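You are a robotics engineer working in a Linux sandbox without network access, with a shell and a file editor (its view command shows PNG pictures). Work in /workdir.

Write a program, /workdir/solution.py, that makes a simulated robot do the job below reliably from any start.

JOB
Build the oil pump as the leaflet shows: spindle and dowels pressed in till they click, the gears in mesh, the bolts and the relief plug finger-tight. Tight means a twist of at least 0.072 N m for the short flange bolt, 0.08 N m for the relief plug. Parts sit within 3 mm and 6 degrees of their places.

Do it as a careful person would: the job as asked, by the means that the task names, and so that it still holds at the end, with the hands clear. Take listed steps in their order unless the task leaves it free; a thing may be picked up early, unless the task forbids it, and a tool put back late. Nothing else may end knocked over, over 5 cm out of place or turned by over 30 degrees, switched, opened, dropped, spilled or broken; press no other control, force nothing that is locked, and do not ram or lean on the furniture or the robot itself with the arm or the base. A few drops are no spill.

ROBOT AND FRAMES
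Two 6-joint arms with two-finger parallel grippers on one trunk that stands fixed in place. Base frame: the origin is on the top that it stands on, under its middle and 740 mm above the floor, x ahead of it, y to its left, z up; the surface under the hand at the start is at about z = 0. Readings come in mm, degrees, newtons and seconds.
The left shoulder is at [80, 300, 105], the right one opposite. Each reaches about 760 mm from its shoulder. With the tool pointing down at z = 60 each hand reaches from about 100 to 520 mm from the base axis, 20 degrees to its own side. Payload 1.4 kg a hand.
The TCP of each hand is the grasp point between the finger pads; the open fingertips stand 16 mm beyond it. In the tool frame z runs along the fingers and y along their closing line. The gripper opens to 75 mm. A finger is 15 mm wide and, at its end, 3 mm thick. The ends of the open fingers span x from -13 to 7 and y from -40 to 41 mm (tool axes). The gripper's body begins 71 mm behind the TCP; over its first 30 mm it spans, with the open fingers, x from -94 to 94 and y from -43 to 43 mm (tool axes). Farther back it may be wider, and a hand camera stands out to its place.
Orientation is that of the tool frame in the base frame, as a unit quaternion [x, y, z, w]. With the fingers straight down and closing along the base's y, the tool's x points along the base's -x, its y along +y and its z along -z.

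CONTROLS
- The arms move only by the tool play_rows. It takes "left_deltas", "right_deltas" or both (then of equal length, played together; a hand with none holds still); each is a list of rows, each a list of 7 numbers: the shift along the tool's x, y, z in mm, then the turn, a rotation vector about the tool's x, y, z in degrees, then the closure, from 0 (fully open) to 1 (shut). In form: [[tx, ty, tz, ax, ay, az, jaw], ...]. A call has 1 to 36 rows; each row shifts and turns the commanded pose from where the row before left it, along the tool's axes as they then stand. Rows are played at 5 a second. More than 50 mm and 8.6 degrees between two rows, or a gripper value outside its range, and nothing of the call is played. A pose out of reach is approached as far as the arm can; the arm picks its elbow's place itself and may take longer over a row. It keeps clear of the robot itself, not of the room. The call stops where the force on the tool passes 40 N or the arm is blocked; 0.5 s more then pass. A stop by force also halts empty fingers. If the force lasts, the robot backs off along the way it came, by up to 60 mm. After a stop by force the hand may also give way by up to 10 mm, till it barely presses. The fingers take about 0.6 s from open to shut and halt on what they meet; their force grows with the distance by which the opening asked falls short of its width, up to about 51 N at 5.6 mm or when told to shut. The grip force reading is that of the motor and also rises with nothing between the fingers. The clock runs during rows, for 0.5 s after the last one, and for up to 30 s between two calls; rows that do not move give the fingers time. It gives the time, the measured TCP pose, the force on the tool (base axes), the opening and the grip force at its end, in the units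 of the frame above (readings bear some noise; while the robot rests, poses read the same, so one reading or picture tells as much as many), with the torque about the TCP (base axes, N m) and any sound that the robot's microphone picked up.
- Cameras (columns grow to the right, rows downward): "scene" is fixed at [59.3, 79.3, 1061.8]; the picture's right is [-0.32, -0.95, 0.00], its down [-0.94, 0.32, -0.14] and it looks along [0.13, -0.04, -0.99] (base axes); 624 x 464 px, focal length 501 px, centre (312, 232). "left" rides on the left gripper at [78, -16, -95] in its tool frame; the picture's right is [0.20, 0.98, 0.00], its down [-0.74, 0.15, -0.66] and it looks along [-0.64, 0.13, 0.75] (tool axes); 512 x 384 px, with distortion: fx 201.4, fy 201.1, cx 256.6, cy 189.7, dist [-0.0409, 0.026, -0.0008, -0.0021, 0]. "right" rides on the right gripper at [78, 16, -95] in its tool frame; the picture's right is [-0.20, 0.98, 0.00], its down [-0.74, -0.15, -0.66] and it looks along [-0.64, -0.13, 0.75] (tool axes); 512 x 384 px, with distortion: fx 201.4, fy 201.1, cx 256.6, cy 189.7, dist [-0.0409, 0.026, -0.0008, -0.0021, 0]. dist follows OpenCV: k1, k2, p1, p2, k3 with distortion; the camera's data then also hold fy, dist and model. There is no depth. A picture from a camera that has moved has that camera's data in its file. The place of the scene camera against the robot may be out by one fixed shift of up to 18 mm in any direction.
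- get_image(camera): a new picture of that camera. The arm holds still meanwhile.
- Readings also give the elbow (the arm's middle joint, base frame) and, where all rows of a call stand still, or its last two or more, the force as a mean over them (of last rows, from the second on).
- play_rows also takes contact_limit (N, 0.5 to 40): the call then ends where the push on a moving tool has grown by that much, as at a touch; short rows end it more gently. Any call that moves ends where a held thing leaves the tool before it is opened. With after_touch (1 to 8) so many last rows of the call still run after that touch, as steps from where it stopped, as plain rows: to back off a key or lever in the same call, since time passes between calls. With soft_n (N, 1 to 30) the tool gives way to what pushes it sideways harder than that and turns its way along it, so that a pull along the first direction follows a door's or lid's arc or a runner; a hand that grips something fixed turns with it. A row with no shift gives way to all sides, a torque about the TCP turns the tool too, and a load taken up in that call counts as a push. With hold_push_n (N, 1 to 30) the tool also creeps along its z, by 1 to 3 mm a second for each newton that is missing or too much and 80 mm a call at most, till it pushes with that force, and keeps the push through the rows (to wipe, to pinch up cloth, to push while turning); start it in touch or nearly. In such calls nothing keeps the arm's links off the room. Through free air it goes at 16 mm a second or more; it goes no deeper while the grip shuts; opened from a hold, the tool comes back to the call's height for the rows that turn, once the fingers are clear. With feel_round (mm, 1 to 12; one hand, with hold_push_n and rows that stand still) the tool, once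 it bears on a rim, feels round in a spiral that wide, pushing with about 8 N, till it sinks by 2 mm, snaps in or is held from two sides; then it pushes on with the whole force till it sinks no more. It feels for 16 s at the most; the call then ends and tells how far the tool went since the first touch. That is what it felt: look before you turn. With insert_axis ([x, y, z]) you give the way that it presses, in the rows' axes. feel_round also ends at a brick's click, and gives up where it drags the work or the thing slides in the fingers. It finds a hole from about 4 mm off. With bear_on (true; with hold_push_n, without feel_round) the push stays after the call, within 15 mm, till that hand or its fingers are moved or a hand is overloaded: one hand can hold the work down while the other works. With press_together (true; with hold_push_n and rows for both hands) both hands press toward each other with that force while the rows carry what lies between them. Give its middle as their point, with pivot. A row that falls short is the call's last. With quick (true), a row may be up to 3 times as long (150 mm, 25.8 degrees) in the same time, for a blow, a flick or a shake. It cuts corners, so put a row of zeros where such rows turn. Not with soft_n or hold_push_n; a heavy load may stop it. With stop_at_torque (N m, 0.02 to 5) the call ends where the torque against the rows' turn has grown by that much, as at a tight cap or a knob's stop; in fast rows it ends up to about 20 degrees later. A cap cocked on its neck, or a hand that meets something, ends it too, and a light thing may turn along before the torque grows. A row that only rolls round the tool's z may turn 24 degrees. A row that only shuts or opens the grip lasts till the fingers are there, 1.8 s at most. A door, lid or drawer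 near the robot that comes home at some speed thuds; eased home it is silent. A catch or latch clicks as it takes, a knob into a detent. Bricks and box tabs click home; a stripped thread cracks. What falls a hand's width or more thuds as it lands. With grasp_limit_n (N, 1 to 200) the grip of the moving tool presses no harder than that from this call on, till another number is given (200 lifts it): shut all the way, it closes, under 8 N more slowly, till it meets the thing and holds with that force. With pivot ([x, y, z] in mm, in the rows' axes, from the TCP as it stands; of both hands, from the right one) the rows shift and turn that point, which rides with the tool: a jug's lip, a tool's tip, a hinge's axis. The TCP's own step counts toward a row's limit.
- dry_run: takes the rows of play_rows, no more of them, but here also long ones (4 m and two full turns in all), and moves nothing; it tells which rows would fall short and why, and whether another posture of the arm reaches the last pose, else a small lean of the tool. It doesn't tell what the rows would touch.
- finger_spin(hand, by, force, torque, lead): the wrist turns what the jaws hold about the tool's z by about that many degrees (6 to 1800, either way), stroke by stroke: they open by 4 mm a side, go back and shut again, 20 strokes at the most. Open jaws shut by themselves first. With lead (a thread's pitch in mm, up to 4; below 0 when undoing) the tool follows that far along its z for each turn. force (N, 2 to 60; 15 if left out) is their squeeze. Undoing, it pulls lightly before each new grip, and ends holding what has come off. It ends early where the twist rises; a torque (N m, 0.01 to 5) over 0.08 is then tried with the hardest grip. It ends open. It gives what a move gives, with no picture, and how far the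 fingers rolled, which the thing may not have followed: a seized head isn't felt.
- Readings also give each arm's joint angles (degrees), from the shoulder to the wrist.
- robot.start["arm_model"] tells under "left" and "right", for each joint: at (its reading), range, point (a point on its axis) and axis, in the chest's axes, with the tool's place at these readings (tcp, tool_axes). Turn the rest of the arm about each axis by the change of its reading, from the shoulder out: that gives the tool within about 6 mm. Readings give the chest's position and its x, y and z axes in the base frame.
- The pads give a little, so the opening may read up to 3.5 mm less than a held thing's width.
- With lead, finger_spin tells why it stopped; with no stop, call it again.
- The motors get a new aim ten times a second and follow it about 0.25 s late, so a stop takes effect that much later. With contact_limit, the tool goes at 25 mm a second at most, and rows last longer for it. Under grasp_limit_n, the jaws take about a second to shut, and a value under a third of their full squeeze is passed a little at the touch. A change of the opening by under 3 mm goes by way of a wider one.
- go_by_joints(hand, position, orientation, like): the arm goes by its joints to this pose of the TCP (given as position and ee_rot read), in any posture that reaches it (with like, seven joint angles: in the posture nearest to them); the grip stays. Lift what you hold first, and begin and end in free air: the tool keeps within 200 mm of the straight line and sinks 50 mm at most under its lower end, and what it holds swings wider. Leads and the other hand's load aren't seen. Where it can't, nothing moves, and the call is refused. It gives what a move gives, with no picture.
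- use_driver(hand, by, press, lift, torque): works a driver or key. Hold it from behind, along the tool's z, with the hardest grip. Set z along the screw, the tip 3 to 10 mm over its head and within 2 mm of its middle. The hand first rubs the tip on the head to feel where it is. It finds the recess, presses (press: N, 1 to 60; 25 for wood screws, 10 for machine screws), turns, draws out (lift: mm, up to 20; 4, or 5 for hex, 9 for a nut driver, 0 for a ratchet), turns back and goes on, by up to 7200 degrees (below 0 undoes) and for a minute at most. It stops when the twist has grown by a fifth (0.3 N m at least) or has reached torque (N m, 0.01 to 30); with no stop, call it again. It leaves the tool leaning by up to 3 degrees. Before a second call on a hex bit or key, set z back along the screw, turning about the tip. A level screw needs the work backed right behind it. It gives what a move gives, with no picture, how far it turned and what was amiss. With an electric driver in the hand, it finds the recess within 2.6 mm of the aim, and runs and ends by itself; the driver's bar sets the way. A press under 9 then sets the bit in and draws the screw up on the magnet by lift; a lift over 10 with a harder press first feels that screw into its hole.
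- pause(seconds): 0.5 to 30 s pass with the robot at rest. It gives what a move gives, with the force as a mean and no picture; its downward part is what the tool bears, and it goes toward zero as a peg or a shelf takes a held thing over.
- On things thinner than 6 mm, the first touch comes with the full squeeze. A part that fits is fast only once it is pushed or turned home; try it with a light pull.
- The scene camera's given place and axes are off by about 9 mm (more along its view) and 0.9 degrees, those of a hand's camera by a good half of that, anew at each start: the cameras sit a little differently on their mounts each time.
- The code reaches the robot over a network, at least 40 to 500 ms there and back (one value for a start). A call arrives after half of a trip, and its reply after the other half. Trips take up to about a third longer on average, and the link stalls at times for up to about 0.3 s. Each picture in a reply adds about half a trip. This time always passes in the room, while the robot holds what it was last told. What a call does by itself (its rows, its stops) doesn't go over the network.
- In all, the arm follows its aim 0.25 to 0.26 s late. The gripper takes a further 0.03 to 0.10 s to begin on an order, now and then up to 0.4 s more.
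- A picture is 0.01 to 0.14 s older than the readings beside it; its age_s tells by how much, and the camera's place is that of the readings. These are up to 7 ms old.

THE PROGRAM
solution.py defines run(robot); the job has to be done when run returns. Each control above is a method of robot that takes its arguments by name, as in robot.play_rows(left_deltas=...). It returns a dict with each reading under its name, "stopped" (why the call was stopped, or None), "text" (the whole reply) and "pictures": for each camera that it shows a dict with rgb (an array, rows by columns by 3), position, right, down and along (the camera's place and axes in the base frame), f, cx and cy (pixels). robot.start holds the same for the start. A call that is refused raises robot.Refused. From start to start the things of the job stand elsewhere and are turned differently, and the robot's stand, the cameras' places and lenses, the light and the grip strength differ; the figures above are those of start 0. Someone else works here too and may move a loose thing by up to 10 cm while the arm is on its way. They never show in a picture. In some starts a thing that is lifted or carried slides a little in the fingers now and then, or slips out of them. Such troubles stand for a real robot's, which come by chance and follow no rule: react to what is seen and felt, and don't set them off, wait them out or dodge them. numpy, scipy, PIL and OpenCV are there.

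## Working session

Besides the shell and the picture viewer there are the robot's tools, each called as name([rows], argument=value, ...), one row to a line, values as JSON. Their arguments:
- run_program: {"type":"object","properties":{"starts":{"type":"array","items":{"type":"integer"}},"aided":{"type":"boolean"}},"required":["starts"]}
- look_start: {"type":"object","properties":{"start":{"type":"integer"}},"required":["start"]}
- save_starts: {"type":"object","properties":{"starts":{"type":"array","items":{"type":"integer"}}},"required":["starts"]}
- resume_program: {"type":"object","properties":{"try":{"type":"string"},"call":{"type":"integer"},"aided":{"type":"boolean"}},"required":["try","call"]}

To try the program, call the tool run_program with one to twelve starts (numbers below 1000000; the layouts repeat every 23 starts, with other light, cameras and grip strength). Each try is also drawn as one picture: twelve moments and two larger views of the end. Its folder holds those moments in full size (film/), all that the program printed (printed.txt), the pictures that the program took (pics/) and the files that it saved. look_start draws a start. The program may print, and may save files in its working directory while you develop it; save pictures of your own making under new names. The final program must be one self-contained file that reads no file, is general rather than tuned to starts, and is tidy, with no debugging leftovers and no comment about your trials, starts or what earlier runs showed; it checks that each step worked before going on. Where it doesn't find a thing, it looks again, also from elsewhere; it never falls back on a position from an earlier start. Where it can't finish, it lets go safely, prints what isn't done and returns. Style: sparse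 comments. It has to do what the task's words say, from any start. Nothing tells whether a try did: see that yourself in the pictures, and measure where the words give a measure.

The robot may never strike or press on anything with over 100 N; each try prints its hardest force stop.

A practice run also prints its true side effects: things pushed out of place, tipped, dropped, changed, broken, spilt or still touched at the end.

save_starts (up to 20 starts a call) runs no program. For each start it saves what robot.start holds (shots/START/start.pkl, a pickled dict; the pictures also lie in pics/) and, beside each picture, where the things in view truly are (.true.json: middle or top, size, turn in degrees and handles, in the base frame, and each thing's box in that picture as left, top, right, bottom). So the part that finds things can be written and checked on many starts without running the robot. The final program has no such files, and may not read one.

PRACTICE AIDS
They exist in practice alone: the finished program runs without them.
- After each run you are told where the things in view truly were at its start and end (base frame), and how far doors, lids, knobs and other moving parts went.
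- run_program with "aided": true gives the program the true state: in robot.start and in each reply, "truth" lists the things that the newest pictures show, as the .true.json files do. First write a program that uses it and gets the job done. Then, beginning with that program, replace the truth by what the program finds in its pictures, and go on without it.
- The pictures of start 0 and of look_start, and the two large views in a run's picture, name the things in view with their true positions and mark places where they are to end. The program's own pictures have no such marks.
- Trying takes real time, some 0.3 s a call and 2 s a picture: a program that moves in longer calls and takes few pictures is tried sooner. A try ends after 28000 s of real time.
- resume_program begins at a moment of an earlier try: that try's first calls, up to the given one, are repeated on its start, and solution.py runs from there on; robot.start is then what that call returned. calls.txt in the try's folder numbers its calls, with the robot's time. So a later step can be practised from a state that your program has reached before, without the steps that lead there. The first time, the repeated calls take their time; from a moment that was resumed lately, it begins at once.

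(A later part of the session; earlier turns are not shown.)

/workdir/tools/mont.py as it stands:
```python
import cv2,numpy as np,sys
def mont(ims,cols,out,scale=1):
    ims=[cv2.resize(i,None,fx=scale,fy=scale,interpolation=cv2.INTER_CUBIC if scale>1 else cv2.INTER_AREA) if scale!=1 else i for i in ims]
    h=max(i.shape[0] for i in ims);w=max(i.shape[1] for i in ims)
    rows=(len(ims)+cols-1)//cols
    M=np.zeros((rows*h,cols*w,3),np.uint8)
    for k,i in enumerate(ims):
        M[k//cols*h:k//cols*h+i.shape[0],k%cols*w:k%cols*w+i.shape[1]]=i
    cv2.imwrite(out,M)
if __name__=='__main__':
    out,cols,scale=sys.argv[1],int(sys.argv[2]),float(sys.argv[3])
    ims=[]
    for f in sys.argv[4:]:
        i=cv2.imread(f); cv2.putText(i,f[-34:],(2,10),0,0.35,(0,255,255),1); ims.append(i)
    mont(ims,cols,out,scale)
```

```bash
cd /workdir && cat src/a_kin.py src/b_room.py src/c_view.py
```

```text
import itertools
import math

import cv2
import numpy as np
from scipy import ndimage, optimize
from scipy.spatial.transform import Rotation

DEG = math.pi / 180
UP = np.array([0.0, 0.0, 1.0])
FLIP = np.diag([-1.0, 1.0, -1.0])
SIDES = ("left", "right")


# ---------------------------------------------------------------- geometry

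def rot(vector):
    return cv2.Rodrigues(np.array(vector, float))[0]


def rot_z(angle):
    c, s = math.cos(angle), math.sin(angle)
    return np.array([[c, -s, 0.0], [s, c, 0.0], [0.0, 0.0, 1.0]])


def rot_log(matrix):
    return Rotation.from_matrix(matrix).as_rotvec()


def frame(position=(0, 0, 0), rotation=None):
    out = np.eye(4)
    out[:3, 3] = position
    if rotation is not None:
        out[:3, :3] = rotation
    return out


def inverse(pose):
    return frame(-pose[:3, :3].T @ pose[:3, 3], pose[:3, :3].T)


def apply(pose, points):
    return np.asarray(points, float) @ pose[:3, :3].T + pose[:3, 3]


def shifted(pose, by):
    return frame(pose[:3, 3] + by, pose[:3, :3])


def twist(six):
    return frame(six[:3], rot(six[3:6]))


def unit(vector):
    return vector / (np.linalg.norm(vector, axis=-1, keepdims=True) + 1e-12)


def length(vector):
    return np.linalg.norm(vector, axis=-1)


def wrap(angle, period=2 * math.pi):
    return (angle + period / 2) % period - period / 2


def heading(pose):
    return math.atan2(pose[1, 0], pose[0, 0])


def hand_down(position, yaw, lean=0.0):
    """Tool pose whose camera looks towards yaw; lean swings the fingers that way."""
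    return frame(position, rot_z(yaw) @ rot([0, -lean, 0]) @ FLIP)


# -------------------------------------------------------------- kinematics

BASES = {"left": np.array([60.0, 300.0, 0.0]), "right": np.array([60.0, -300.0, 0.0])}
LINKS = np.array([[0, 0, 105], [20, 0, 0], [0, 0, 264], [-60, 0, 245], [0, 0, 74], [0, 0, 0.0]])
JOINT_AXES = np.array([[0, 0, 1], [0, 1, 0], [0, 1, 0], [0, 1, 0], [-1, 0, 0], [0, 0, -1.0]])
WRIST_TO_TCP = np.array([44.0, 0.0, 166.3])
JOINT_LOW = np.array([-148, -88, 2, -88, -88, -118]) * DEG
JOINT_HIGH = np.array([148, 118, 175, 88, 88, 118]) * DEG


def joints_from_reading(side, angles):
    sign = 1 if side == "left" else -1
    a = np.array(angles, float)
    return np.array([-sign * a[0], a[1], a[3], a[4], sign * (a[5] - 90), sign * a[6]]) * DEG


def link_frames(side, joints):
    """Frames of the six links and of the tool, for one posture or a stack of them."""
    joints = np.asarray(joints, float)
    pose = np.broadcast_to(frame(BASES[side]), joints.shape[:-1] + (4, 4))
    frames = []
    for k, axis in enumerate(JOINT_AXES):
        main = int(np.argmax(abs(axis)))
        i, j = (main + 1) % 3, (main + 2) % 3
        angle = joints[..., k] * axis[main]
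        step = np.broadcast_to(frame(LINKS[k]), pose.shape).copy()
        step[..., i, i] = step[..., j, j] = np.cos(angle)
        step[..., j, i] = np.sin(angle)
        step[..., i, j] = -np.sin(angle)
        pose = pose @ step
        frames.append(pose)
    return np.stack(frames + [pose @ frame(WRIST_TO_TCP)], axis=-3)


def forward(side, joints):
    return link_frames(side, joints)[..., 6, :, :]


def solve_joints(side, pose):
    """The elbow-up posture for a tool pose, or None beyond the arm's length."""
    wrist = apply(pose, -WRIST_TO_TCP) - BASES[side]
    yaw = math.atan2(wrist[1], wrist[0])
    r = rot_z(-yaw) @ pose[:3, :3] @ FLIP
    pitch = math.atan2(r[0, 2], r[2, 2])
    roll = -math.asin(max(-1.0, min(1.0, r[1, 2])))
    spin = math.atan2(r[1, 0], r[1, 1])
    out = math.hypot(wrist[0], wrist[1]) + 74 * math.sin(pitch) - 20
    up = wrist[2] + 74 * math.cos(pitch) - 105
    upper, fore = 264.0, math.hypot(60, 245)
    cosine = (out * out + up * up - upper * upper - fore * fore) / (2 * upper * fore)
    if abs(cosine) >= 1:
        return None
    bend = math.acos(cosine)
    shoulder = math.atan2(out, up) - math.atan2(fore * math.sin(bend), upper + fore * cosine)
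    elbow = bend + math.atan2(60, 245)
    return np.array([yaw, shoulder, elbow, math.pi + pitch - shoulder - elbow, roll, spin])


def joint_margin(joints):
    if joints is None:
        return -1.0
    return float(min((joints - JOINT_LOW).min(), (JOINT_HIGH - joints).min()))


# ---------------------------------------------------- obstacles and routes

def arm_spheres(side, opening, load=()):
    """Rows of link number, centre in that link's frame and radius."""
    half, off = opening / 2, (-16 if side == "left" else 16)
    rows = [(0, 0, 0, -75, 48), (0, 10, 0, -5, 48)]
    rows += [(1, 0, 0, z, 36) for z in (55, 105, 155, 205)] + [(1, 0, 0, 264, 52), (2, -55, 0, 55, 48)]
    rows += [(2, -60, 0, z, 34) for z in (110, 155, 200)] + [(3, 0, 0, 0, 42), (3, -62, 0, 68, 38)]
    rows += [(6, -44, 0, -166, 36), (6, -44, 0, -125, 36), (6, -44, 0, -95, 40)]
    rows += [(6, 86, off, -103, 19), (6, 55, off, -108, 12), (6, 25, off / 2, -112, 12)]
    for s in (-1, 1):
        rows += [(6, -62, s * 30, -82, 25), (6, -20, s * 30, -80, 22), (6, -55, s * (half + 32), -66, 20),
                 (6, -28, s * (half + 20), -52, 20), (6, -2, s * (half + 14), -54, 15),
                 (6, -13, s * (half + 7), -30, 18), (6, -7, s * (half + 2), -10, 12),
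                 (6, -3, s * half, 7, 9)]
    return np.array(rows + [(6, *sphere) for sphere in load], float)


def sphere_centres(side, joints, spheres):
    frames = link_frames(side, joints)[..., spheres[:, 0].astype(int), :, :]
    return np.einsum("...ij,...j->...i", frames[..., :3, :3], spheres[:, 1:4]) + frames[..., :3, 3]


def post_distance(points, centre, radius, height):
    side = length(points[..., :2] - centre[:2]) - radius
    above = points[..., 2] - height
    return np.hypot(np.maximum(side, 0), np.maximum(above, 0)) + np.minimum(np.maximum(side, above), 0)


def box_distance(points, pose, low, high):
    local = apply(inverse(pose), points)
    out = np.maximum(np.subtract(low, local), local - np.asarray(high))
    return length(np.maximum(out, 0)) + np.minimum(out.max(-1), 0)


def leaflet_distance(points, pose):
    """The pose is the middle of the leaflet's foot line, with y pointing behind it."""
    x, y, z = np.moveaxis(apply(inverse(pose), points), -1, 0)
    out = np.stack([abs(x) - 212, np.maximum(0.42 * z - 0.907 * y, z - 268)], -1)
    return length(np.maximum(out, 0)) + np.minimum(out.max(-1), 0)


class Room:
    """What one arm has to keep clear of."""

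    def __init__(self, side, spheres, other=None, leaflet=None, posts=(), boxes=(), floor=0.0):
        self.side, self.spheres, self.other, self.leaflet = side, spheres, other, leaflet
        self.posts = [(np.zeros(2), 27, 1500), (np.zeros(2), 46, 115), (np.zeros(2), 54, 50)] + list(posts)
        self.boxes, self.floor = boxes, floor

    def clearance(self, joints):
        points, radii = sphere_centres(self.side, joints, self.spheres), self.spheres[:, 4]
        trunk, hand = self.spheres[:, 0] <= 1, self.spheres[:, 0] == 6
        moving = points[..., ~trunk, :]
        gaps = [moving[..., 2] - self.floor]
        gaps += [post_distance(moving, *post) for post in self.posts]
        gaps += [box_distance(moving, *box) for box in self.boxes]
        if self.leaflet is not None:
            gaps.append(leaflet_distance(moving, self.leaflet))
        gap = (np.min(gaps, 0) - radii[~trunk]).min(-1)
        pairs = [(points[..., hand, :], radii[hand], points[..., trunk, :], radii[trunk])]
        if self.other is not None:
            pairs.append((points, radii, self.other[0], self.other[1] + 10))
        for a, radius_a, b, radius_b in pairs:
            between = length(a[..., :, None, :] - b[..., None, :, :]) - radius_a[:, None] - radius_b
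            gap = np.minimum(gap, between.min((-1, -2)))
        return gap

    def passable(self, a, b, margin):
        steps = np.linspace(a, b, 3 + int(abs(b - a).max() / (2.5 * DEG)))
        gaps = self.clearance(steps)
        away = np.minimum(gaps[0] + abs(steps - a).max(1) * 20, gaps[-1] + abs(steps - b).max(1) * 20)
        return bool((gaps >= np.minimum(margin, away - 2)).all())

    def route(self, start, goal, margin=15.0):
        """Postures from start to goal with clear straight joint moves between them, or None."""
        if self.passable(start, goal, margin):
            return [start, goal]
        random = np.random.default_rng(0)
        spread = np.array([14, 16, 22, 22, 12, 35]) * DEG
        vias = start + (goal - start) * random.random((500, 1))
        vias += random.normal(size=(500, 6)) * spread * random.uniform(0.3, 1.5, (500, 1))
        vias = np.clip(vias, JOINT_LOW + 5 * DEG, JOINT_HIGH - 4 * DEG)
        vias = vias[(self.clearance(vias) > margin) & (vias[:, 2] > 30 * DEG)]
        vias = vias[np.argsort(length((vias - start) / spread) + length((vias - goal) / spread))][:120]
        first, last = [], []
        for via in vias:
            ends = self.passable(start, via, margin), self.passable(via, goal, margin)
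            if all(ends):
                return [start, via, goal]
            first += [via] * ends[0]
            last += [via] * ends[1]
        for a, b in itertools.product(first[:12], last[:12]):
            if self.passable(a, b, margin):
                return [start, a, b, goal]
        return None


# ---------------------------------------------------------------- pictures

DARK, SOLID, BRASS, BRIGHT, ANY = range(5)  # what lies on the inner side of an edge


def nominal_mount(side):
    position = np.array([78, -16, -94.6] if side == "left" else [78, 16, -95.5])
    along = unit(np.r_[unit(-position[:2]) * 0.6569, 0.7540])
    right = unit(np.cross(UP, -along))
    return frame(position, np.column_stack([right, np.cross(along, right), along]))


class View:
    """One picture with its lens, its read pose and the channels that tell parts from the mat."""

    def __init__(self, camera, picture, opening=0.0):
        self.camera, self.opening = camera, opening
        self.focal = np.array([picture["f"], picture.get("fy", picture["f"])])
        self.centre = np.array([picture["cx"], picture["cy"]]) - 0.5
        self.dist = np.array(picture.get("dist", np.zeros(5)), float)
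        axes = np.column_stack([picture["right"], picture["down"], picture["along"]])
        self.pose = self.read_pose = frame(picture["position"], Rotation.from_matrix(axes).as_matrix())
        self.joints = None
        if camera in SIDES:
            self.joints = solve_joints(camera, self.read_pose @ inverse(nominal_mount(camera)))
        light = cv2.GaussianBlur((np.asarray(picture["rgb"], np.float32) / 100) ** 2.2, (0, 0), 0.6)
        rgb = 100 * light ** (1 / 2.2)
        self.size = rgb.shape[1::-1]
        self.free = np.ones(rgb.shape[:2], np.uint8)
        logs = np.log(rgb + 12)
        red, blue, grey = logs[..., 0] - logs[..., 1], logs[..., 2] - logs[..., 1], rgb.mean(2)
        r, b, g = red[::4, ::4], blue[::4, ::4], grey[::4, ::4]
        plain = (abs(b) < 0.3) & (g > 30)
        neutral = np.median(red[345:, 200:310]) if camera in SIDES else np.percentile(r[plain], 88)
        mat = plain & (r < neutral - 0.2)
        mat_red, mat_blue, self.mat_grey = neutral - 0.32, 0.0, 110.0
        if mat.sum() > 100:
            mat_red, mat_blue, self.mat_grey = (float(np.median(c[mat])) for c in (r, b, g))
        self.colour = np.dstack([light.mean(2), 1.5 * (light[..., 0] - light[..., 1]), 0.8 * (light[..., 2] - light[..., 1])])
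        self.cues = np.dstack([np.log((self.mat_grey + 12) / (grey + 12)),
                               (red - mat_red) / (neutral - mat_red), mat_blue - blue]).astype(np.float32)

    def pixels(self, points):
        """Pixels of points given in the camera's frame."""
        depth = np.maximum(points[..., 2], 1.0)
        x, y = np.clip(points[..., 0] / depth, -3, 3), np.clip(points[..., 1] / depth, -3, 3)
        k1, k2, p1, p2, k3 = self.dist
        r2 = x * x + y * y
        gain = 1 + r2 * (k1 + r2 * (k2 + r2 * k3))
        bent = [x * gain + 2 * p1 * x * y + p2 * (r2 + 2 * x * x), y * gain + p1 * (r2 + 2 * y * y) + 2 * p2 * x * y]
        return np.stack(bent, -1) * self.focal + self.centre

    def project(self, points):
        return self.pixels(apply(inverse(self.pose), points))

    def rays(self, pixels):
        """Directions in the camera's frame."""
        goal = np.asarray(pixels, float)
        ray = np.concatenate([(goal - self.centre) / self.focal, np.ones(goal.shape[:-1] + (1,))], -1)
        for _ in range(5):
            ray[..., :2] += (goal - self.pixels(ray)) / self.focal
        return unit(ray)

    def on_plane(self, pixels, height):
        rays, eye = self.rays(pixels) @ self.pose[:3, :3].T, self.pose[:3, 3]
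        return eye + rays * (height - eye[2]) / np.minimum(rays[..., 2:], -1e-3)

    def sees(self, pixels, border=3):
        inside = ((pixels > border) & (pixels < np.subtract(self.size, border + 1))).all(-1)
        at = np.where(inside[..., None], np.rint(pixels), 0).astype(int)
        return inside & (self.free[at[..., 1], at[..., 0]] > 0)


def sample(image, pixels):
    return cv2.remap(image, np.asarray(pixels, np.float32), None, cv2.INTER_LINEAR, borderMode=cv2.BORDER_REPLICATE)


def edge_contrast(inner, outer, kinds):
    """How well the cues on both sides of edges agree with the kinds of those edges; 1 is clear."""
    step = inner - outer
    table = np.array([[5, 0, 0], [0, 3, 0], [0, 0, 3], [-5, 0, 0], [0, 0, 0.0]])
    return np.where(kinds == ANY, length(step * [4, 2.5, 3]), (step * table[kinds]).sum(-1))


def find_edges(view, pixels, normals, kinds, reach):
    """Offsets along the normals to the best matching edges, and how far each can be trusted."""
    steps = np.arange(-reach - 2, reach + 2.01, 0.5)
    line = pixels[:, None] + steps[None, :, None] * normals[:, None]
    colour, cues = sample(view.colour, line), sample(view.cues, line)
    slope = length(colour[:, 5:-1] + colour[:, 4:-2] - colour[:, 2:-4] - colour[:, 1:-5])
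    gain = 45 * (colour[:, 4:-4, 0] + 0.03) ** -0.55
    agree = np.clip(edge_contrast(cues[:, 1:-7], cues[:, 7:-1], kinds[:, None]), 0, 1)
    before, here, after = slope[:, :-2], slope[:, 1:-1], slope[:, 2:]
    steps = steps[4:-4]
    score = np.sqrt(gain * here) * agree * (here >= before) * (here > after) * np.exp(-0.6 * (steps / reach) ** 2)
    at = np.arange(len(pixels)), score.argmax(1)
    bend = np.minimum(before[at] - 2 * here[at] + after[at], -1e-3)
    offset = steps[at[1]] + np.clip(0.25 * (before[at] - after[at]) / bend, -0.3, 0.3)
    trust = np.clip(gain[at] * here[at] / 25, 0, 1) * np.clip(2 * agree[at] - 0.6, 0, 1) * (score[at] > 0)
    return offset, trust


class Edges:
    """Points on the edges of a thing, with their outward normals and kinds."""

    def __init__(self, points, normals, kinds):
        self.points, self.normals = np.asarray(points, float), np.asarray(normals, float)
        self.kinds = np.broadcast_to(kinds, len(self.points))

    def __add__(self, other):
        return Edges(np.vstack([self.points, other.points]), np.vstack([self.normals, other.normals]),
                     np.r_[self.kinds, other.kinds])

    def __getitem__(self, keep):
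        return Edges(self.points[keep], self.normals[keep], self.kinds[keep])

    def moved(self, pose):
        return Edges(apply(pose, self.points), self.normals @ pose[:3, :3].T, self.kinds)

    def in_picture(self, view, pose, tangents=None):
        """Pixels and outward picture normals; the pose leads into the camera's frame."""
        tangents = np.cross(UP, self.normals) if tangents is None else tangents
        pixels, ahead, out = view.pixels(apply(pose, self.points + 0.2 * np.stack([0 * tangents, tangents, self.normals])))
        across = unit((ahead - pixels)[:, ::-1] * [1, -1])
        return pixels, across * np.where(((out - pixels) * across).sum(1) < 0, -1, 1)[:, None]


def ring(x, y, z, radius, kind, spacing=1.6):
    angles = np.linspace(0, 2 * math.pi, max(12, int(2 * math.pi * radius / spacing)), endpoint=False)
    normals = np.column_stack([np.cos(angles), np.sin(angles), 0 * angles])
    return Edges([x, y, z] + radius * normals, normals, kind)


def rounded_rim(half_x, half_y, z, corner, kind, spacing=3.0):
    points, normals = [], []
    for k in range(4):
        turn = rot_z(k * math.pi / 2)
        a, b = (half_x, half_y) if k % 2 == 0 else (half_y, half_x)
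        for y in np.linspace(corner - b, b - corner, int(2 * (b - corner) / spacing)):
            points.append(turn @ [a, y, z])
            normals.append(turn[:, 0])
        for angle in np.array([22.5, 45, 67.5]) * DEG:
            normals.append(turn @ [math.cos(angle), math.sin(angle), 0])
            points.append(turn @ [a - corner, b - corner, z] + corner * normals[-1])
    return Edges(points, normals, kind)


def fit_edges(looks, spread, reaches=(5, 3, 2, 1.5), start=None):
    """Moves a thing so that its edges meet those in the pictures.

    Each look is a view, the thing's expected pose in that camera's frame, its edges and their
    tangents. Gives the move, its information matrix and the share of the edges that was found."""
    move = np.zeros(6) if start is None else np.array(start, float)
    prior = np.linalg.inv(spread) if np.ndim(spread) == 2 else np.diag(1 / np.square(spread))
    information, found = np.zeros((6, 6)), 0.0
    for reach in reaches:
        slopes, offsets, trusts = [], [], []
        for view, pose, edges, tangents in looks:
            pose = pose @ twist(move)
            pixels, normals = edges.in_picture(view, pose, tangents)
            seen = view.sees(pixels)
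            if not seen.any():
                continue
            offset, trust = find_edges(view, pixels[seen], normals[seen], edges.kinds[seen], reach)
            points = edges.points[seen]
            nudged = view.pixels(apply(pose, points + 0.1 * np.eye(3)[:, None]))
            slope = ((nudged - pixels[seen]) * normals[seen]).sum(-1).T / 0.1
            slopes.append(np.hstack([slope, np.cross(points, slope)]))
            offsets.append(offset)
            trusts.append(trust)
        if sum(map(len, offsets)) < 10:
            return move, np.zeros((6, 6)), 0.0
        slope, offset, trust = np.vstack(slopes), np.concatenate(offsets), np.concatenate(trusts)
        step = np.zeros(6)
        for scale in (reach, 0.6 * reach, 0.35 * reach, 0.3 * reach):
            weight = trust / (1 + ((offset - slope @ step) / scale) ** 2) ** 1.5
            information = slope.T @ (slope * weight[:, None])
            step = np.linalg.solve(information + prior, slope.T @ (weight * offset) - prior @ move)
        total = twist(move) @ twist(step)
        move = np.r_[total[:3, 3], rot_log(total[:3, :3])]
        found = float(np.mean((trust > 0.2) & (abs(offset - slope @ step) < 0.7)))
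    return move, information, found


def best_shift(view, pixels, normals, kinds, span, stride=1.5):
    """The shift of projected edges in the picture at which they fit best, and its score."""
    steps = np.arange(-span, span + 0.1, stride)
    shifts = np.stack(np.meshgrid(steps, steps), -1).reshape(-1, 1, 2)
    pick = slice(None, None, 1 + len(pixels) // 160)
    at, out = pixels[pick] + shifts, 1.5 * normals[pick]
    agree = np.clip(edge_contrast(sample(view.cues, at - out), sample(view.cues, at + out), kinds[pick]), -0.5, 1)
    score = np.where(view.sees(at), agree, 0.2).mean(1)
    best = np.argmax(score - 0.05 * (length(shifts[:, 0]) / span) ** 2)
    return shifts[best, 0], float(score[best])


def move_for_shift(view, pose, points, shift, spread):
    """The most likely move of a thing that shifts its picture by so many pixels."""
    points = points[::1 + len(points) // 20]
    base = view.pixels(apply(pose, points))
    slope = np.column_stack([(view.pixels(apply(pose @ twist(e), points)) - base).ravel() for e in 1e-3 * np.eye(6)]) / 1e-3
    prior = np.linalg.inv(spread) if np.ndim(spread) == 2 else np.diag(1 / np.square(spread))
    weight = 1 / (len(points) * (0.5 + 0.08 * length(shift)) ** 2)
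    return np.linalg.solve(weight * slope.T @ slope + prior, weight * slope.T @ np.tile(shift, len(points)))
```

```bash
cd /workdir && cat src/d_shapes.py src/e_calib.py src/f_arm.py
```

```text
# ------------------------------------------------------------------ shapes

# Outlines of the left hand's fingers as its camera sees them, y counted from the pad's face.
FINGER_OUTLINES = np.array([
    [[5.8, -25.2, -61.2], [5.9, -25.15, -53.7], [5.7, -7.55, -11.7], [5.65, -2.6, 15.9],
     [4.0, 0.0, 17.35], [-12.2, 0.1, 10.0], [-46.4, -1.9, -31.1]],
    [[4.1, 25.0, -64.2], [5.4, 23.45, -48.6], [5.9, 7.55, -11.7], [5.85, 2.65, 15.45],
     [4.5, 0.35, 16.05], [-7.5, 0.05, 14.55], [-52.6, 2.3, -37.0]]])


def finger_corners(side, opening):
    corners = FINGER_OUTLINES + np.array([-0.5, 0.5])[:, None, None] * [0, opening, 0]
    return corners * [1, 1 if side == "left" else -1, 1]


def finger_edges(side, opening, kind=ANY):
    points, normals, tangents = [], [], []
    eye = nominal_mount(side)[:3, 3]
    for corners, inner_from in zip(finger_corners(side, opening), (45, 9)):
        counts = (5, 16, 12, 3) + ((7, 14) if opening >= inner_from else ())
        for a, b, count in zip(corners, corners[1:], counts):
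            points += [a + (b - a) * (k + 0.75) / (count + 0.5) for k in range(count)]
            tangents += [unit(b - a)] * count
            normals += [unit(np.cross(a - eye, b - a)) * np.sign(corners[0, 1])] * count
    return Edges(points, normals, kind), np.array(tangents)


def paint(mask, pixels, value, grow=0):
    hull = cv2.convexHull(np.rint(np.clip(pixels, -2000, 2000) * 8).astype(np.int32))
    cv2.fillConvexPoly(mask, hull, value, shift=3)
    if grow:
        cv2.polylines(mask, [hull], True, value, 2 * grow, shift=3)


def box_corners(low, high):
    return np.array(list(itertools.product(*zip(low, high))), float)


def hide_gripper(view, mount, grow=3):
    half = max(view.opening / 2 + 27, 45)
    hulls = [box_corners((-95, -half, -64), (6, half, -54)), box_corners((-95, -85, -150), (-20, 85, -60))]
    for corners in finger_corners(view.camera, view.opening):
        pad = np.array([[6, corners[4, 1], -12], [6, corners[4, 1], -60]])
        hulls += [np.vstack([corners[2:], pad]), np.vstack([corners[:3], corners[6:], pad])]
    for hull in hulls:
        paint(view.free, view.pixels(apply(inverse(mount), hull)), 0, grow)


def carried(pose):
    """Matrix that turns a small move in a pose's own frame into one in its parent's frame."""
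    out = np.zeros((6, 6))
    out[:3, :3] = out[3:, 3:] = pose[:3, :3]
    out[:3, 3:] = np.cross(pose[:3, 3], pose[:3, :3].T).T
    return out


def camera_spread(camera_pose, shift, turn):
    """The doubt about a camera's pose, as a covariance of moves in the frame it is given in."""
    gain = carried(camera_pose) * np.r_[[shift] * 3, [turn] * 3]
    return gain @ gain.T


def find_mount(views):
    """The true place of a hand camera on its gripper, from the fingers' outlines."""
    side = views[0].camera
    pose, spread = inverse(nominal_mount(side)), camera_spread(nominal_mount(side), 5.0, 0.4 * DEG)
    looks = [(view, pose, *finger_edges(side, view.opening)) for view in views]
    fits = []
    for view, depth in itertools.product(views[:3], (-7, 0, 7)):
        edges, tangents = finger_edges(side, view.opening, DARK)
        back = np.r_[depth * pose[2, :3], 0, 0, 0]
        shift, _ = best_shift(view, *edges.in_picture(view, pose @ twist(back), tangents), edges.kinds, 21)
        start = back + move_for_shift(view, pose @ twist(back), edges.points, shift, spread)
        fits.append(fit_edges(looks[:4], spread, (5, 3, 2), start))
    move, _, found = fit_edges(looks, spread, (2, 1.5, 1.5), max(fits, key=lambda fit: fit[2])[0])
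    return inverse(pose @ twist(move)), found


# -------------------------------------------------------- self-calibration

LINK_MASSES = np.array([0, 1.4, 1.0, 0.45, 0.4, 0.75])
LINK_CENTRES = np.array([[0, 0, 0], [0, 0, 130], [-55, 0, 120], [-55, 0, 55], [0, 0, 0], [0, 0, 70.0]])

# Usual value and spread of each error of an arm: joint zeros, sag, play and two harmonics
# (degrees), then the shift and turn of the base and of the camera.
ERROR_MEAN, ERROR_SPREAD = np.array([
    [[0, 0, 0, -0.5, 0, 0], [0.8, 0.8, 1.0, 2.5, 2.0, 2.0]],
    [[0, 0.04, 0.05, 0.28, 0.25, 0], [0, 0.03, 0.06, 0.15, 0.3, 0]],
    [[0, 0, 0, 0.2, 0.15, 0], [0, 0, 0, 0.07, 0.12, 0]],
    [[0, 0, 0, 0, 0, 0], [0.3, 0.2, 0.2, 0.25, 0.25, 0.12]],
    [[0, 0, 0, 0, 0, 0], [0.3, 0.2, 0.2, 0.25, 0.3, 0.1]],
    [[0, 0, 0, 0, -0.7 * DEG, 0], [12, 8, 6, 0.5 * DEG, 0.5 * DEG, 0]],
    [[0, 0, 0, 0, 0, 0], [0.3, 0.3, 0.4, 0.12 * DEG, 0.1 * DEG, 0.15 * DEG]],
]).transpose(1, 0, 2).reshape(2, -1)


def joint_screws(frames):
    """For each joint, the move in the base frame that one radian of it gives."""
    axes = np.einsum("kij,kj->ki", frames[:6, :3, :3], JOINT_AXES)
    return np.hstack([np.cross(frames[:6, :3, 3], axes), axes]).T


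def joint_error_terms(side, joints):
    frames = link_frames(side, joints)
    centres = np.einsum("kij,kj->ki", frames[:6, :3, :3], LINK_CENTRES) + frames[:6, :3, 3]
    weights = -9.81e-3 * LINK_MASSES[:, None] * UP
    loads = np.cumsum(np.hstack([weights, np.cross(centres, weights)])[::-1], 0)[::-1]
    torque = (loads * joint_screws(frames).T).sum(1)
    terms = np.ones(6), torque, np.tanh(torque / 0.1), np.sin(joints), np.cos(joints)
    return np.hstack([np.diag(term) for term in terms]) * DEG


class ArmModel:
    """Where an arm truly is, given what its motors read."""

    def __init__(self, side):
        self.side, self.errors, self.mount = side, ERROR_MEAN.copy(), nominal_mount(side)

    def base(self):
        return frame(BASES[self.side]) @ twist(self.errors[30:36]) @ frame(-BASES[self.side])

    def true_joints(self, joints, terms=None):
        return joints + (joint_error_terms(self.side, joints) if terms is None else terms) @ self.errors[:30]

    def tool(self, joints):
        return self.base() @ forward(self.side, self.true_joints(joints))

    def camera(self, joints, terms=None):
        """The camera's pose, and how each error moves it."""
        terms = joint_error_terms(self.side, joints) if terms is None else terms
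        frames = self.base() @ link_frames(self.side, self.true_joints(joints, terms))
        pose = frames[6] @ self.mount @ twist(self.errors[36:])
        return pose, np.hstack([joint_screws(frames) @ terms, carried(frame(BASES[self.side])), carried(pose)])

    def joints_for(self, pose):
        """The readings at which the tool truly has this pose, or None."""
        goal = solve_joints(self.side, inverse(self.base()) @ pose)
        if goal is None:
            return None
        joints = goal - self.errors[:6] * DEG
        for _ in range(2):
            joints = joints + goal - self.true_joints(joints)
        return joints


class Sighting:
    """A thing's pose as a hand camera saw it; the spot is shared until the thing is moved."""

    def __init__(self, view, spot, pose, information):
        self.side, self.joints, self.spot, self.pose = view.camera, view.joints, spot, pose
        self.terms = joint_error_terms(view.camera, view.joints)
        wobble = camera_spread(inverse(pose), 0.3, 0.08 * DEG)
        self.information = np.linalg.solve(np.eye(6) + information @ wobble, information)


class Spot:
    def __init__(self, pose):
        self.pose = pose


def adjust(models, sightings, rounds):
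    """Finds the arms' errors and the things' places on the bench that explain all sightings."""
    spots = list({id(s.spot): s.spot for s in sightings}.values())
    n, planar = len(ERROR_MEAN), [0, 1, 5]
    first = {id(spot): 2 * n + 3 * k for k, spot in enumerate(spots)}
    misfits = []
    for tolerance in rounds:
        matrix = np.diag(np.r_[np.ones(2 * n), np.tile([1e-4, 1e-4, 1.0], len(spots))])
        pull = np.zeros(len(matrix))
        pull[:2 * n] = np.concatenate([(ERROR_MEAN - models[side].errors) / (ERROR_SPREAD + 1e-12) for side in SIDES])
        misfits = []
        for s in sightings:
            camera, gains = models[s.side].camera(s.joints, s.terms)
            off = inverse(camera @ s.pose) @ s.spot.pose
            miss = np.r_[off[:3, 3], rot_log(off[:3, :3])]
            slide = carried(frame(rotation=s.spot.pose[:3, :3].T))[:, planar]
            slope = np.hstack([carried(inverse(s.spot.pose)) @ gains * ERROR_SPREAD, -slide])
            misfits.append(float(miss @ s.information @ miss))
            weighted = slope.T @ s.information / (1 + misfits[-1] / tolerance ** 2)
            at = np.r_[np.arange(n) + n * SIDES.index(s.side), np.arange(3) + first[id(s.spot)]]
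            matrix[np.ix_(at, at)] += weighted @ slope
            pull[at] += weighted @ miss
        step = np.linalg.solve(matrix, pull)
        for k, side in enumerate(SIDES):
            models[side].errors = models[side].errors + step[k * n:(k + 1) * n] * ERROR_SPREAD
        for spot, (x, y, turn) in zip(spots, step[2 * n:].reshape(-1, 3)):
            spot.pose = frame(spot.pose[:3, 3] + [x, y, 0], rot_z(turn) @ spot.pose[:3, :3])
    return np.array(misfits)


# -------------------------------------------------------------------- arms

def between(a, b, step, turn=8.0):
    """Poses on the straight way from a to b, without a."""
    shift, swing = b[:3, 3] - a[:3, 3], rot_log(b[:3, :3] @ a[:3, :3].T)
    count = max(1, math.ceil(length(shift) / step), math.ceil(length(swing) / (turn * DEG)))
    return [frame(a[:3, 3] + s * shift, rot(s * swing) @ a[:3, :3]) for s in np.arange(1, count + 1) / count]


class Arm:
    """Moves one arm and keeps track of the pose that it was last told to take."""

    def __init__(self, rig, side):
        self.rig, self.side, self.model = rig, side, ArmModel(side)
        self.command, self.jaw = self.read_pose(), 0.0

    def reading(self, name):
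        return np.asarray(self.rig.last[f"{self.side}_{name}"], float)

    def width(self):
        return float(self.reading("gripper_width"))

    def read_pose(self):
        return frame(self.reading("position"), Rotation.from_quat(self.reading("ee_rot")).as_matrix())

    def joints(self):
        joints = solve_joints(self.side, self.read_pose())
        return joints_from_reading(self.side, self.reading("joint angles")) if joints is None else joints

    def pose(self):
        return self.model.tool(self.joints())

    def play(self, commands, still=0, **options):
        rows = []
        for command in list(commands) + [None] * still:
            command = self.command if command is None else command
            step, self.command = inverse(self.command) @ command, command
            rows.append([float(value) for value in (*step[:3, 3], *rot_log(step[:3, :3]) / DEG, self.jaw)])
        for k in range(0, len(rows), 36):
            reply = self.rig.call("play_rows", **{f"{self.side}_deltas": rows[k:k + 36]}, **options)
            if reply["stopped"]:
                self.command = self.read_pose()
                return False
        return True

    def follow(self, postures, still=0, step=45.0, **options):
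        commands = []
        for a, b in zip([solve_joints(self.side, self.command)] + list(postures), postures):
            for count in itertools.count(1):
                poses = forward(self.side, np.linspace(a, b, count + 1))
                cosines = (np.einsum("kij,kij->k", poses[1:, :3, :3], poses[:-1, :3, :3]) - 1) / 2
                if length(np.diff(poses[:, :3, 3], axis=0)).max() < step and cosines.min() > math.cos(8.4 * DEG):
                    break
            commands += list(poses[1:])
        return self.play(commands, still, **options)

    def set_jaw(self, opening, rows=1, **options):
        self.jaw = float(np.clip(1 - opening / 75, 0, 1))
        self.play([], rows, **options)

    def look(self):
        picture = self.rig.robot.get_image(camera=self.side)["pictures"][self.side]
        return View(self.side, picture, self.width())
```

```bash
cd /workdir && cat exp/lib2.py exp/lib3.py exp/e13.py tools/common.py tools/mk tools/show.py
```

```text
import pickle,time,builtins,os
np.set_printoptions(precision=2,suppress=True,linewidth=170)
_out=open('out.txt','w')
def print(*a,**k): builtins.print(*a,**k,file=_out,flush=True)
LOG=[]
SURVEY=np.array([[46,-31,107,79,12,-108],[7,7,95,82,42,-104],[27,-8,104,83,-27,56],[-12,-7,111,72,-47,81],[-29,-20,123,53,-28,111],[-7,5,96,77,-30,104],[49,2,98,79,-35,114],[94,-43,127,78,-20,111]])*DEG
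MIRROR={'left':np.ones(6),'right':np.array([-1,1,1,1,-1,-1.])}
def body_edges():
    e=rounded_rim(54,29,35,9,SOLID)
    for a in(-1,1):
        for b in(-1,1): e+=ring(a*39,b*20,35,4.15,DARK)
        e+=ring(a*44.5,0,35,5.15,DARK)
        r=ring(a*16,0,35,19.65,ANY,2.5);e+=r[a*r.normals[:,0]>-0.7]
    return e+ring(78,0,50,8.5,DARK)
def cover_edges():
    e=rounded_rim(54,29,10,9.4,SOLID)
    for a in(-1,1):
        for b in(-1,1): e+=ring(a*39,b*20,15,4.55,DARK)
        e+=ring(a*44.5,0,10.2,5.2,DARK)
    return e+ring(-16,0,15.1,6.2,BRASS)+ring(16,0,16,9.9,DARK)
def holder(hx,hy,z,holes):
    e=rounded_rim(hx,hy,z,5.5,BRIGHT)
    for x,y,r in holes: e+=ring(x,y,z,r,DARK)
    return e
BIG={'oil pump body':(body_edges().moved(frame([0,0,-1])),-19.5),'pump cover':(cover_edges().moved(frame([0,0,-.6])),0),
'short bolt holder':(holder(72,42,22,[(-46,23,4.35),(0,23,4.35),(-46,-23,4.35),(0,-23,4.35),(48,0,8.45)]),0),
'pump parts holder':(holder(70,46,14,[(-46,23,6.35),(46,23,6.35),(46,-25,8.4),(-46,-25,5.35),(0,-25,5.35)]),0)}
def tpose(t): return frame([*t['centre'][:2],0],rot_z(t['yaw']*DEG))@frame([BIG.get(t['name'],(0,0))[1],0,0])
class Rig:
    def __init__(s,robot):
        s.robot=robot;s.last=robot.start;s.arms={k:Arm(s,k) for k in SIDES};s.n=0;s.quiet=False
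    def call(s,name,**kw):
        s.last=getattr(s.robot,name)(**kw);s.n+=1
        extra=[l for l in s.last['text'].split('\n') if not l.startswith(('left_','right_','time','chest','left joints','right joints'))]
        if extra or s.last['stopped']: print('   ##',s.n,name,s.last['time_s'],s.last['stopped'],extra)
        return s.last
    def room(s,side,floor=62,load=()):
        o=SIDES[side=='left'];sp=arm_spheres(o,75)
        return Room(side,arm_spheres(side,s.arms[side].width(),load),(sphere_centres(o,s.arms[o].joints(),sp),sp[:,4]),s.leaf,floor=floor)
    def go(s,side,q,floor=62,load=()):
        a=s.arms[side]
        if np.ndim(q)==2: q=a.model.joints_for(q)
        p=s.room(side,floor,load).route(solve_joints(side,a.command),q)
        if p is None: print('no route');return False
        a.follow(p[1:],2)
        if length(a.read_pose()[:3,3]-a.command[:3,3])>5: a.command=a.read_pose()
        return True
    def pic(s,side,tag=None):
        a=s.arms[side];r=s.robot.get_image(camera=side);s.n+=1
        d=dict(s.last);d.update(r);d.update(tag=tag,side=side);LOG.append(d)
        v=View(side,r['pictures'][side],a.width());v.truth=r.get('truth');v.rgb=r['pictures'][side]['rgb']
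        if hasattr(s,'spots'): hide_gripper(v,a.model.mount);v.pose=a.model.camera(v.joints)[0];d['pose']=v.pose;d['tool']=a.model.tool(v.joints)
        return v
    def sight(s,v,sp=(8,3*DEG),span=30,names=None):
        for name,spot in s.spots.items():
            if name not in (names or BIG): continue
            e=BIG[name][0];P=inverse(v.pose)@spot.pose;px,n=e.in_picture(v,P)
            if v.sees(px).mean()<0.5 or length(P[:3,3])>480: continue
            S=camera_spread(inverse(P),*sp);sh,sc=best_shift(v,px,n,e.kinds,span,2)
            m,inf,f=fit_edges([(v,P,e,None)],S,(7,5,4,3,2,1.5),move_for_shift(v,P,e.points,sh,S))
            if f>(0.9 if 'holder' in name else 0.7 if not names else 0.35): s.sightings.append(Sighting(v,spot,P@twist(m),inf))
    def adjust(s,rounds=(6,4,4)):
        mf=adjust({k:a.model for k,a in s.arms.items()},s.sightings,rounds);print('misfits',len(mf),np.percentile(mf,[50,90,100]),mf[-4:])
    def survey(s):
        s.truth=s.robot.start['truth'];lf=[t for t in s.truth if t['name']=='leaflet'][0]
        s.leaf=tpose(lf)@frame([0,-96.5,0]);views=[]
        for side,a in s.arms.items():
            vs=[]
            for i,q in enumerate(SURVEY): a.jaw=0.86 if i%4 else 0;s.go(side,q*MIRROR[side],90);vs.append(s.pic(side,'survey'))
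            a.model.mount,f=find_mount(vs);print('mount',f);views+=vs
        s.spots={t['name']:Spot(tpose(t)) for t in s.truth if t['name'] in BIG};s.sightings=[]
        for v in views:
            M=s.arms[v.camera].model.mount;hide_gripper(v,M);v.pose=forward(v.camera,v.joints)@M;s.sight(v)
        s.adjust((1000,100,20,6,4,4))
        for v in views:
            for t in v.truth or []:
                if not any(u['name']==t['name'] and length(np.subtract(u['centre'],t['centre']))<4 for u in s.truth): s.truth.append(t)
    def gauge(s):
        A=np.array([tpose(t)[:2,3] for t in s.truth if t['name'] in s.spots]);B=np.array([s.spots[t['name']].pose[:2,3] for t in s.truth if t['name'] in s.spots])
        a,b=A-A.mean(0),B-B.mean(0);th=math.atan2((a[:,0]*b[:,1]-a[:,1]*b[:,0]).sum(),(a*b).sum())
        return frame([*B.mean(0),0],rot_z(th))@frame([*-A.mean(0),0])
    def where(s,name,k=0): return s.gauge()@tpose([t for t in s.truth if t['name']==name][k])
    def save(s,name):
        pickle.dump(dict(arms={k:(a.model.errors,a.model.mount,a.command,a.jaw) for k,a in s.arms.items()},truth=s.truth,leaf=s.leaf,n=s.n,extra=getattr(s,'extra',{}),
          spots={k:v.pose for k,v in s.spots.items()},sightings=[{**x.__dict__,'spot':k} for x in s.sightings for k,v in s.spots.items() if v is x.spot]),open(f'state_{name}.pkl','wb'));print('SAVED',name,'call',s.n,'time',s.last['time_s'])
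    def load(s,path):
        d=pickle.load(open(path,'rb'));s.truth=d['truth'];s.leaf=d['leaf'];s.n=d['n'];s.extra=d['extra'];s.spots={k:Spot(v) for k,v in d['spots'].items()};s.sightings=[]
        for k,a in s.arms.items(): a.model.errors,a.model.mount,a.command,a.jaw=d['arms'][k]
        for x in d['sightings']:
            o=Sighting.__new__(Sighting);o.__dict__.update(x);o.spot=s.spots[x['spot']];s.sightings.append(o)
def run(robot):
    R=Rig(robot);t0=time.time()
    try: main(R)
    except Exception:
        import traceback;print(traceback.format_exc());builtins.print(traceback.format_exc()[-600:])
    finally:
        pickle.dump((robot.start,LOG),open('log.pkl','wb'));print('real',time.time()-t0)
def radial(side,p): return math.atan2(p[1]-BASES[side][1],p[0]-60)
def aim(a,T): return forward(a.side,a.model.joints_for(T))
def aimed(a): return a.model.tool(solve_joints(a.side,a.command))
def line(a,T,step=12,still=0,turn=8,**kw): return a.play([aim(a,P) for P in between(aimed(a),T,step,turn)],still,**kw)
def settle(a,T,tol=0.5,step=15):
    for k in range(4):
        q=a.model.joints_for(T)
        a.play([aim(a,P) for P in between(aimed(a),T,step)]+[forward(a.side,q+x*DEG*np.array([1,1,-1,1,1,1])) for x in [.6,-.5,.4,-.3,.2,-.1,0]],1)
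        e=a.pose()[:3,3]-T[:3,3];print('  settle',e)
        if length(e[:2])<tol and abs(e[2])<1.2: break
        a.command=a.read_pose()
def st(a,ref,tag=''):
    T=inverse(ref)@a.pose();C=inverse(ref)@aimed(a)
    print(tag,'n',a.rig.n,'t',a.rig.last['time_s'],'pos',T[:3,3],'tilt',T[:2,2]/DEG,'yaw %.1f'%(heading(T)/DEG),'cmd',C[:3,3],'F',ref[:3,:3].T@a.reading('wrist_force'),'M',a.reading('wrist_torque'),'w',a.width(),a.reading('gripper_force'))
def tr(R,v,*names):
    B=[t for t in v.truth if t['name']=='oil pump body']
    if B: R.tB=tpose(B[0])
    for t in v.truth:
        if t['name'] in names: print('   truth',t['name'],t['centre'],t['yaw'],'tilt',t['tilt'],t['foot_top_z'],apply(inverse(R.tB),t['centre']) if hasattr(R,'tB') else '',{k:x for k,x in t.items() if k not in('name','centre','yaw','tilt','foot_top_z','size','box')})
def pick(R,side,name,k,tip,opening,yaw=None,lift=85,**kw):
    a=R.arms[side];W=R.where(name,k);p=W[:3,3];yaw=radial(side,p) if yaw is None else yaw
    a.jaw=1-opening/75;R.go(side,hand_down(p+[0,0,lift],yaw));settle(a,hand_down(p+[0,0,tip+16],yaw),0.7);R.pic(side,name+' open')
    a.set_jaw(0,**kw);st(a,frame(p),'grip');line(a,hand_down(p+[0,0,lift],yaw),20,1);st(a,frame(p),'lift');tr(R,R.pic(side,name+' held'),name)
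def over(R,side,xy,z,yaw=None,look=True,high=90):
    a=R.arms[side];H=R.spots['oil pump body'].pose@frame([*xy,0]);yaw=radial(side,H[:3,3]) if yaw is None else yaw
    R.go(side,hand_down(H[:3,3]+[0,0,max(high,z+5)],yaw));line(a,hand_down(H[:3,3]+[0,0,z+3],yaw),12,2)
    if look: R.sight(R.pic(side,'over'),(3,1*DEG),8);R.adjust()
    H=R.spots['oil pump body'].pose@frame([*xy,0]);T=hand_down(H[:3,3]+[0,0,z],yaw);settle(a,T);return H,T
def at(T,z): return frame([*T[:2,3],z],T[:3,:3])
KS=np.array([80,83,59,11,11,11.])*1000
KL=[]
def pushed(a,T,F):
    q=a.model.joints_for(T);fr=link_frames(a.side,q);f=np.array([0,0,-F]);w=np.r_[f,np.cross(apply(fr[6],[0,0,20]),f)]
    return forward(a.side,q+joint_screws(fr).T@w/KS)
def press(a,T,F,H,n=3,still=1):
    P=pushed(a,at(T,a.pose()[2,3]),F);a.play(between(a.command,P,max(2,length(P[:3,3]-a.command[:3,3])/n)),still);st(a,H,'press %.1f'%F)
    q=a.joints();fr=link_frames(a.side,q);f=a.reading('wrist_force');w=np.r_[f,np.cross(fr[6,:3,3],f)+1000*a.reading('wrist_torque')]
    if abs(F)>9: print('     K',joint_screws(fr).T@w/(q-solve_joints(a.side,a.command))/1000,(q-solve_joints(a.side,a.command))/DEG)
def leave(R,a,T,opening,*names,z=90):
    a.set_jaw(opening);line(a,at(T,z),12,1);tr(R,R.pic(a.side,'done'),'oil pump body',*names)
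DITH=np.array([.6,-.5,.4,-.3,.2,-.1,0])[:,None]*DEG*np.array([1,1,-1,1,1,1])
def anchor(a,g):
    qc=solve_joints(a.side,a.command);a.command=forward(a.side,qc+g*(a.joints()-qc))
def settle(a,T,tol=0.5,step=15):
    for k in range(5):
        q=a.model.joints_for(T)
        a.play([aim(a,P) for P in between(aimed(a),T,step)]+list(forward(a.side,q+DITH)),1)
        e=a.pose()[:3,3]-T[:3,3];print('  settle',e)
        if length(e[:2])<tol and abs(e[2])<1.2: break
        anchor(a,1 if length(e)>2.5 else 0.6)
def relook(R,side):
    name='oil pump body';old=R.spots[name];R.spots[name]=Spot(old.pose);R.spots['old%d'%R.n]=old
    n=len(R.sightings);R.sight(R.pic(side,'over'),(3,1*DEG),8,[name]);R.adjust()
    if len(R.sightings)==n: print('NOT SEEN');return old.pose
    s=R.sightings[-1];W=R.arms[side].model.camera(s.joints)[0]@s.pose;D=inverse(R.spots[name].pose)@W
    print('body moved',R.spots[name].pose[:2,3]-old.pose[:2,3],'direct',apply(D,[0,0,35]),rot_log(D[:3,:3])/DEG)
    return R.spots[name].pose@frame(apply(D,[0,0,35])-[0,0,35])
def over(R,side,xy,z,yaw=None,high=90):
    a=R.arms[side];H=R.spots['oil pump body'].pose@frame([*xy,0]);yaw=radial(side,H[:3,3]) if yaw is None else yaw
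    if high: R.go(side,hand_down(H[:3,3]+[0,0,max(high,z+5)],yaw))
    line(a,hand_down(H[:3,3]+[0,0,z+2],yaw),12,2)
    H=relook(R,side)@frame([*xy,0]);T=hand_down(H[:3,3]+[0,0,z],yaw);settle(a,T);return H,T
def seek(a,T,zc,H,gain=2.5,n=6,F=2.5,spin=0):
    line(a,at(T,zc-2),2,1);st(a,H,'touch')
    for k in range(n):
        z=a.pose()[2,3]
        if z<zc-gain: return True
        P=pushed(a,at(T,z),F/2);P=shifted(P,[0,0,-F])
        a.play([shifted(P,r*np.array([math.cos(i*1.9+k),math.sin(i*1.9+k),0]))@frame(rotation=rot_z(spin*DEG*r/4*(-1)**(i//2))) for i,r in enumerate([0,2.5,3.5,3.3,3,2.7,2.4,2.1,1.8,1.4,1,0])],1);st(a,H,'wiggle')
        e=a.pose()[:3,3]-T[:3,3];a.command=shifted(a.command,0.7*e*[1,1,0])
def hexyaw(R,side,name,k):
    W=R.where(name,k);r=radial(side,W[:3,3]);return r+wrap(heading(W)-90*DEG-r,60*DEG)
def script(a,steps,**kw):
    rows=[]
    for C,j in steps:
        C=a.command if C is None else C;d=inverse(a.command)@C;a.command=C;a.jaw=j
        rows.append([float(x) for x in np.round([*d[:3,3],*rot_log(d[:3,:3])/DEG,j],5)])
    return a.rig.call('play_rows',**{a.side+'_deltas':rows},**kw)
def arc(a,p,y0,y1,z0,z1,step,j):
    n=math.ceil(abs(y1-y0)/(step*DEG)-1e-6);return [(aim(a,hand_down([*p[:2],z0+(z1-z0)*s],y0+(y1-y0)*s)),j) for s in np.arange(1,n+1)/n]
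def main(R):
    R.survey();R.pic('left','park');r=R.robot.get_image(camera='scene');d=dict(R.last);d.update(r);d.update(tag='scene',side='scene');LOG.append(d)
    rng=np.random.default_rng(int(R.robot.start['pictures']['scene']['rgb'].sum()))
    things=[t for t in R.truth if t['name'] not in('leaflet','red bench bin')]
    for side,a in R.arms.items():
        todo=[t for t in things if 'holder' not in t['name'] and ((t['centre'][1]>0)==(side=='left') or 'body' in t['name'])]
        todo.sort(key=lambda t:-abs(radial(side,t['centre'])+(2 if side=='left' else -2)));nb=0
        for t in todo:
            nb+='bolt' in t['name']
            if 'bolt' in t['name'] and nb>2: continue
            p=(R.gauge()@tpose(t))[:3,3];top=t['foot_top_z'][1];rm=R.room(side,62);a.jaw=0.4 if t['size'][0]<30 else 0.1;ok=None
            for lean in (0,8,16,-15,-30):
                for dy in rng.permutation(np.arange(-110,111,10)):
                    T=hand_down(p+[0,0,88],radial(side,p)+dy*DEG,lean*DEG);q=a.model.joints_for(T)
                    if joint_margin(q)>2*DEG and rm.clearance(q)>3 and R.room(side,0).clearance(q)>14: ok=T;break
                if ok is not None: break
            if ok is None or not R.go(side,q): print('skip',t['name'],t['centre']);continue
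            R.sight(R.pic(side,t['name']),(3,1*DEG),8)
            low=at(T,top+12);rm=R.room(side,0);rm.boxes=[(R.gauge()@frame([*u['centre'][:2],0],rot_z(u['yaw']*DEG)),-np.array(u['size'])*[.5,.5,0],np.array(u['size'])*[.5,.5,1]) for u in things if u is not t]
            q=a.model.joints_for(low)
            if t['name'] not in BIG and joint_margin(q)>2*DEG and rm.clearance(q)>9 and lean>=0:
                line(a,low,14,2);R.pic(side,t['name']+' near');line(a,T,30)
        R.go(side,SURVEY[-1]*MIRROR[side])
import sys,pickle,glob,os,json,time
sys.path.insert(0,'/workdir/tools')
from mont import mont
import numpy as np
np.set_printoptions(precision=2,suppress=True,linewidth=170)
def source(upto='z'):
    return '\n'.join(open(f).read() for f in sorted(glob.glob('/workdir/src/*.py')) if os.path.basename(f)[0]<=upto)
cat /workdir/src/[a-f]_*.py /workdir/exp/lib2.py $(for f in "$@"; do echo /workdir/exp/$f.py; done) > /workdir/solution.py
from common import *
import cv2
# show.py run cols scale [x0 y0 x1 y1] [slice]
a=sys.argv;st,log=pickle.load(open(f'/workdir/runs/{a[1]}/log.pkl','rb'));k=float(a[3])
x0,y0,x1,y1=map(int,a[4:8]) if len(a)>7 else (0,0,2000,2000)
if len(a) in(5,9): log=eval('log['+a[-1]+']')
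ims=[]
for d in log:
    im=cv2.resize(list(d['pictures'].values())[0]['rgb'][y0:y1,x0:x1,::-1],None,fx=k,fy=k,interpolation=cv2.INTER_CUBIC)
    cv2.putText(im,f"{d['tag']} {d['time_s']}",(2,12),0,.45,(0,255,255));ims.append(im)
mont(ims,int(a[2]),'/workdir/v/a.png')
```

```bash
cd /workdir && for s in 23 24 25 26 27 28 29 30 31 32 33 34; do echo "== $s"; cut -c1-220 runs/019_start$s/out.txt | head -30; done | head -150; du -sh runs; df -h /workdir
```

```text
== 23
mount 0.9567430025445293
mount 0.9720101781170484
misfits 20 [0.88 2.3  3.93] [0.78 0.23 3.04 2.22]
real 203.941388130188
== 24
mount 0.9465648854961832
mount 0.9694656488549618
misfits 17 [1.06 1.98 2.97] [1.92 1.06 0.59 0.89]
real 245.49913692474365
== 25
mount 0.9783715012722646
mount 0.9491094147582697
misfits 19 [0.62 1.08 3.44] [0.97 0.22 0.93 0.32]
skip small crankshaft [320.0, -820.0, 42.0]
skip oil pump body [376.0, 202.0, 25.0]
real 207.8503167629242
== 26
mount 0.9567430025445293
mount 0.9592875318066157
misfits 15 [0.6  1.25 1.58] [0.63 0.88 1.09 0.53]
skip small crankshaft [320.0, -820.0, 42.0]
skip oil pump body [333.0, 272.0, 25.0]
real 207.71155667304993
== 27
mount 0.9796437659033079
mount 0.9223918575063613
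misfits 16 [0.63 1.17 1.61] [0.89 0.9  0.64 0.38]
real 204.94132375717163
== 28
mount 0.9618320610687023
mount 0.9618320610687023
misfits 19 [1.27 3.53 3.88] [1.27 1.36 0.31 0.95]
real 185.93539261817932
== 29
mount 0.9720101781170484
mount 0.9707379134860051
misfits 18 [0.79 1.78 2.45] [1.   0.78 2.45 0.39]
real 207.50661182403564
== 30
mount 0.9707379134860051
mount 0.9541984732824428
misfits 16 [0.27 0.79 1.37] [1.   0.48 0.18 0.08]
real 194.82936096191406
== 31
mount 0.9580152671755725
mount 0.9402035623409669
misfits 16 [0.84 1.94 3.75] [0.78 1.23 2.35 0.35]
real 204.10099411010742
== 32
mount 0.9707379134860051
mount 0.9707379134860051
misfits 18 [1.59 3.   3.47] [0.64 0.71 2.27 0.26]
real 217.9991738796234
== 33
mount 0.9529262086513995
mount 0.9351145038167938
misfits 15 [1.06 2.09 2.71] [2.71 2.1  0.37 0.67]
real 195.45813059806824
== 34
mount 0.9707379134860051
mount 0.9541984732824428
misfits 13 [1.43 3.17 4.67] [1.1  0.36 0.73 0.24]
   ## 36 play_rows 53.9 None ["left hand out of reach, approached as far as the arm can: row 2 (row 2: the arm would meet the robot's body; short by 4.0 mm and 0.0 degrees)"]
skip oil pump body [319.0, 165.0, 25.0]
real 191.4616138935089
894M	runs
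Filesystem      Size  Used Avail Use% Mounted on
/dev/vda        252G  2.5G   79G   4% /
```

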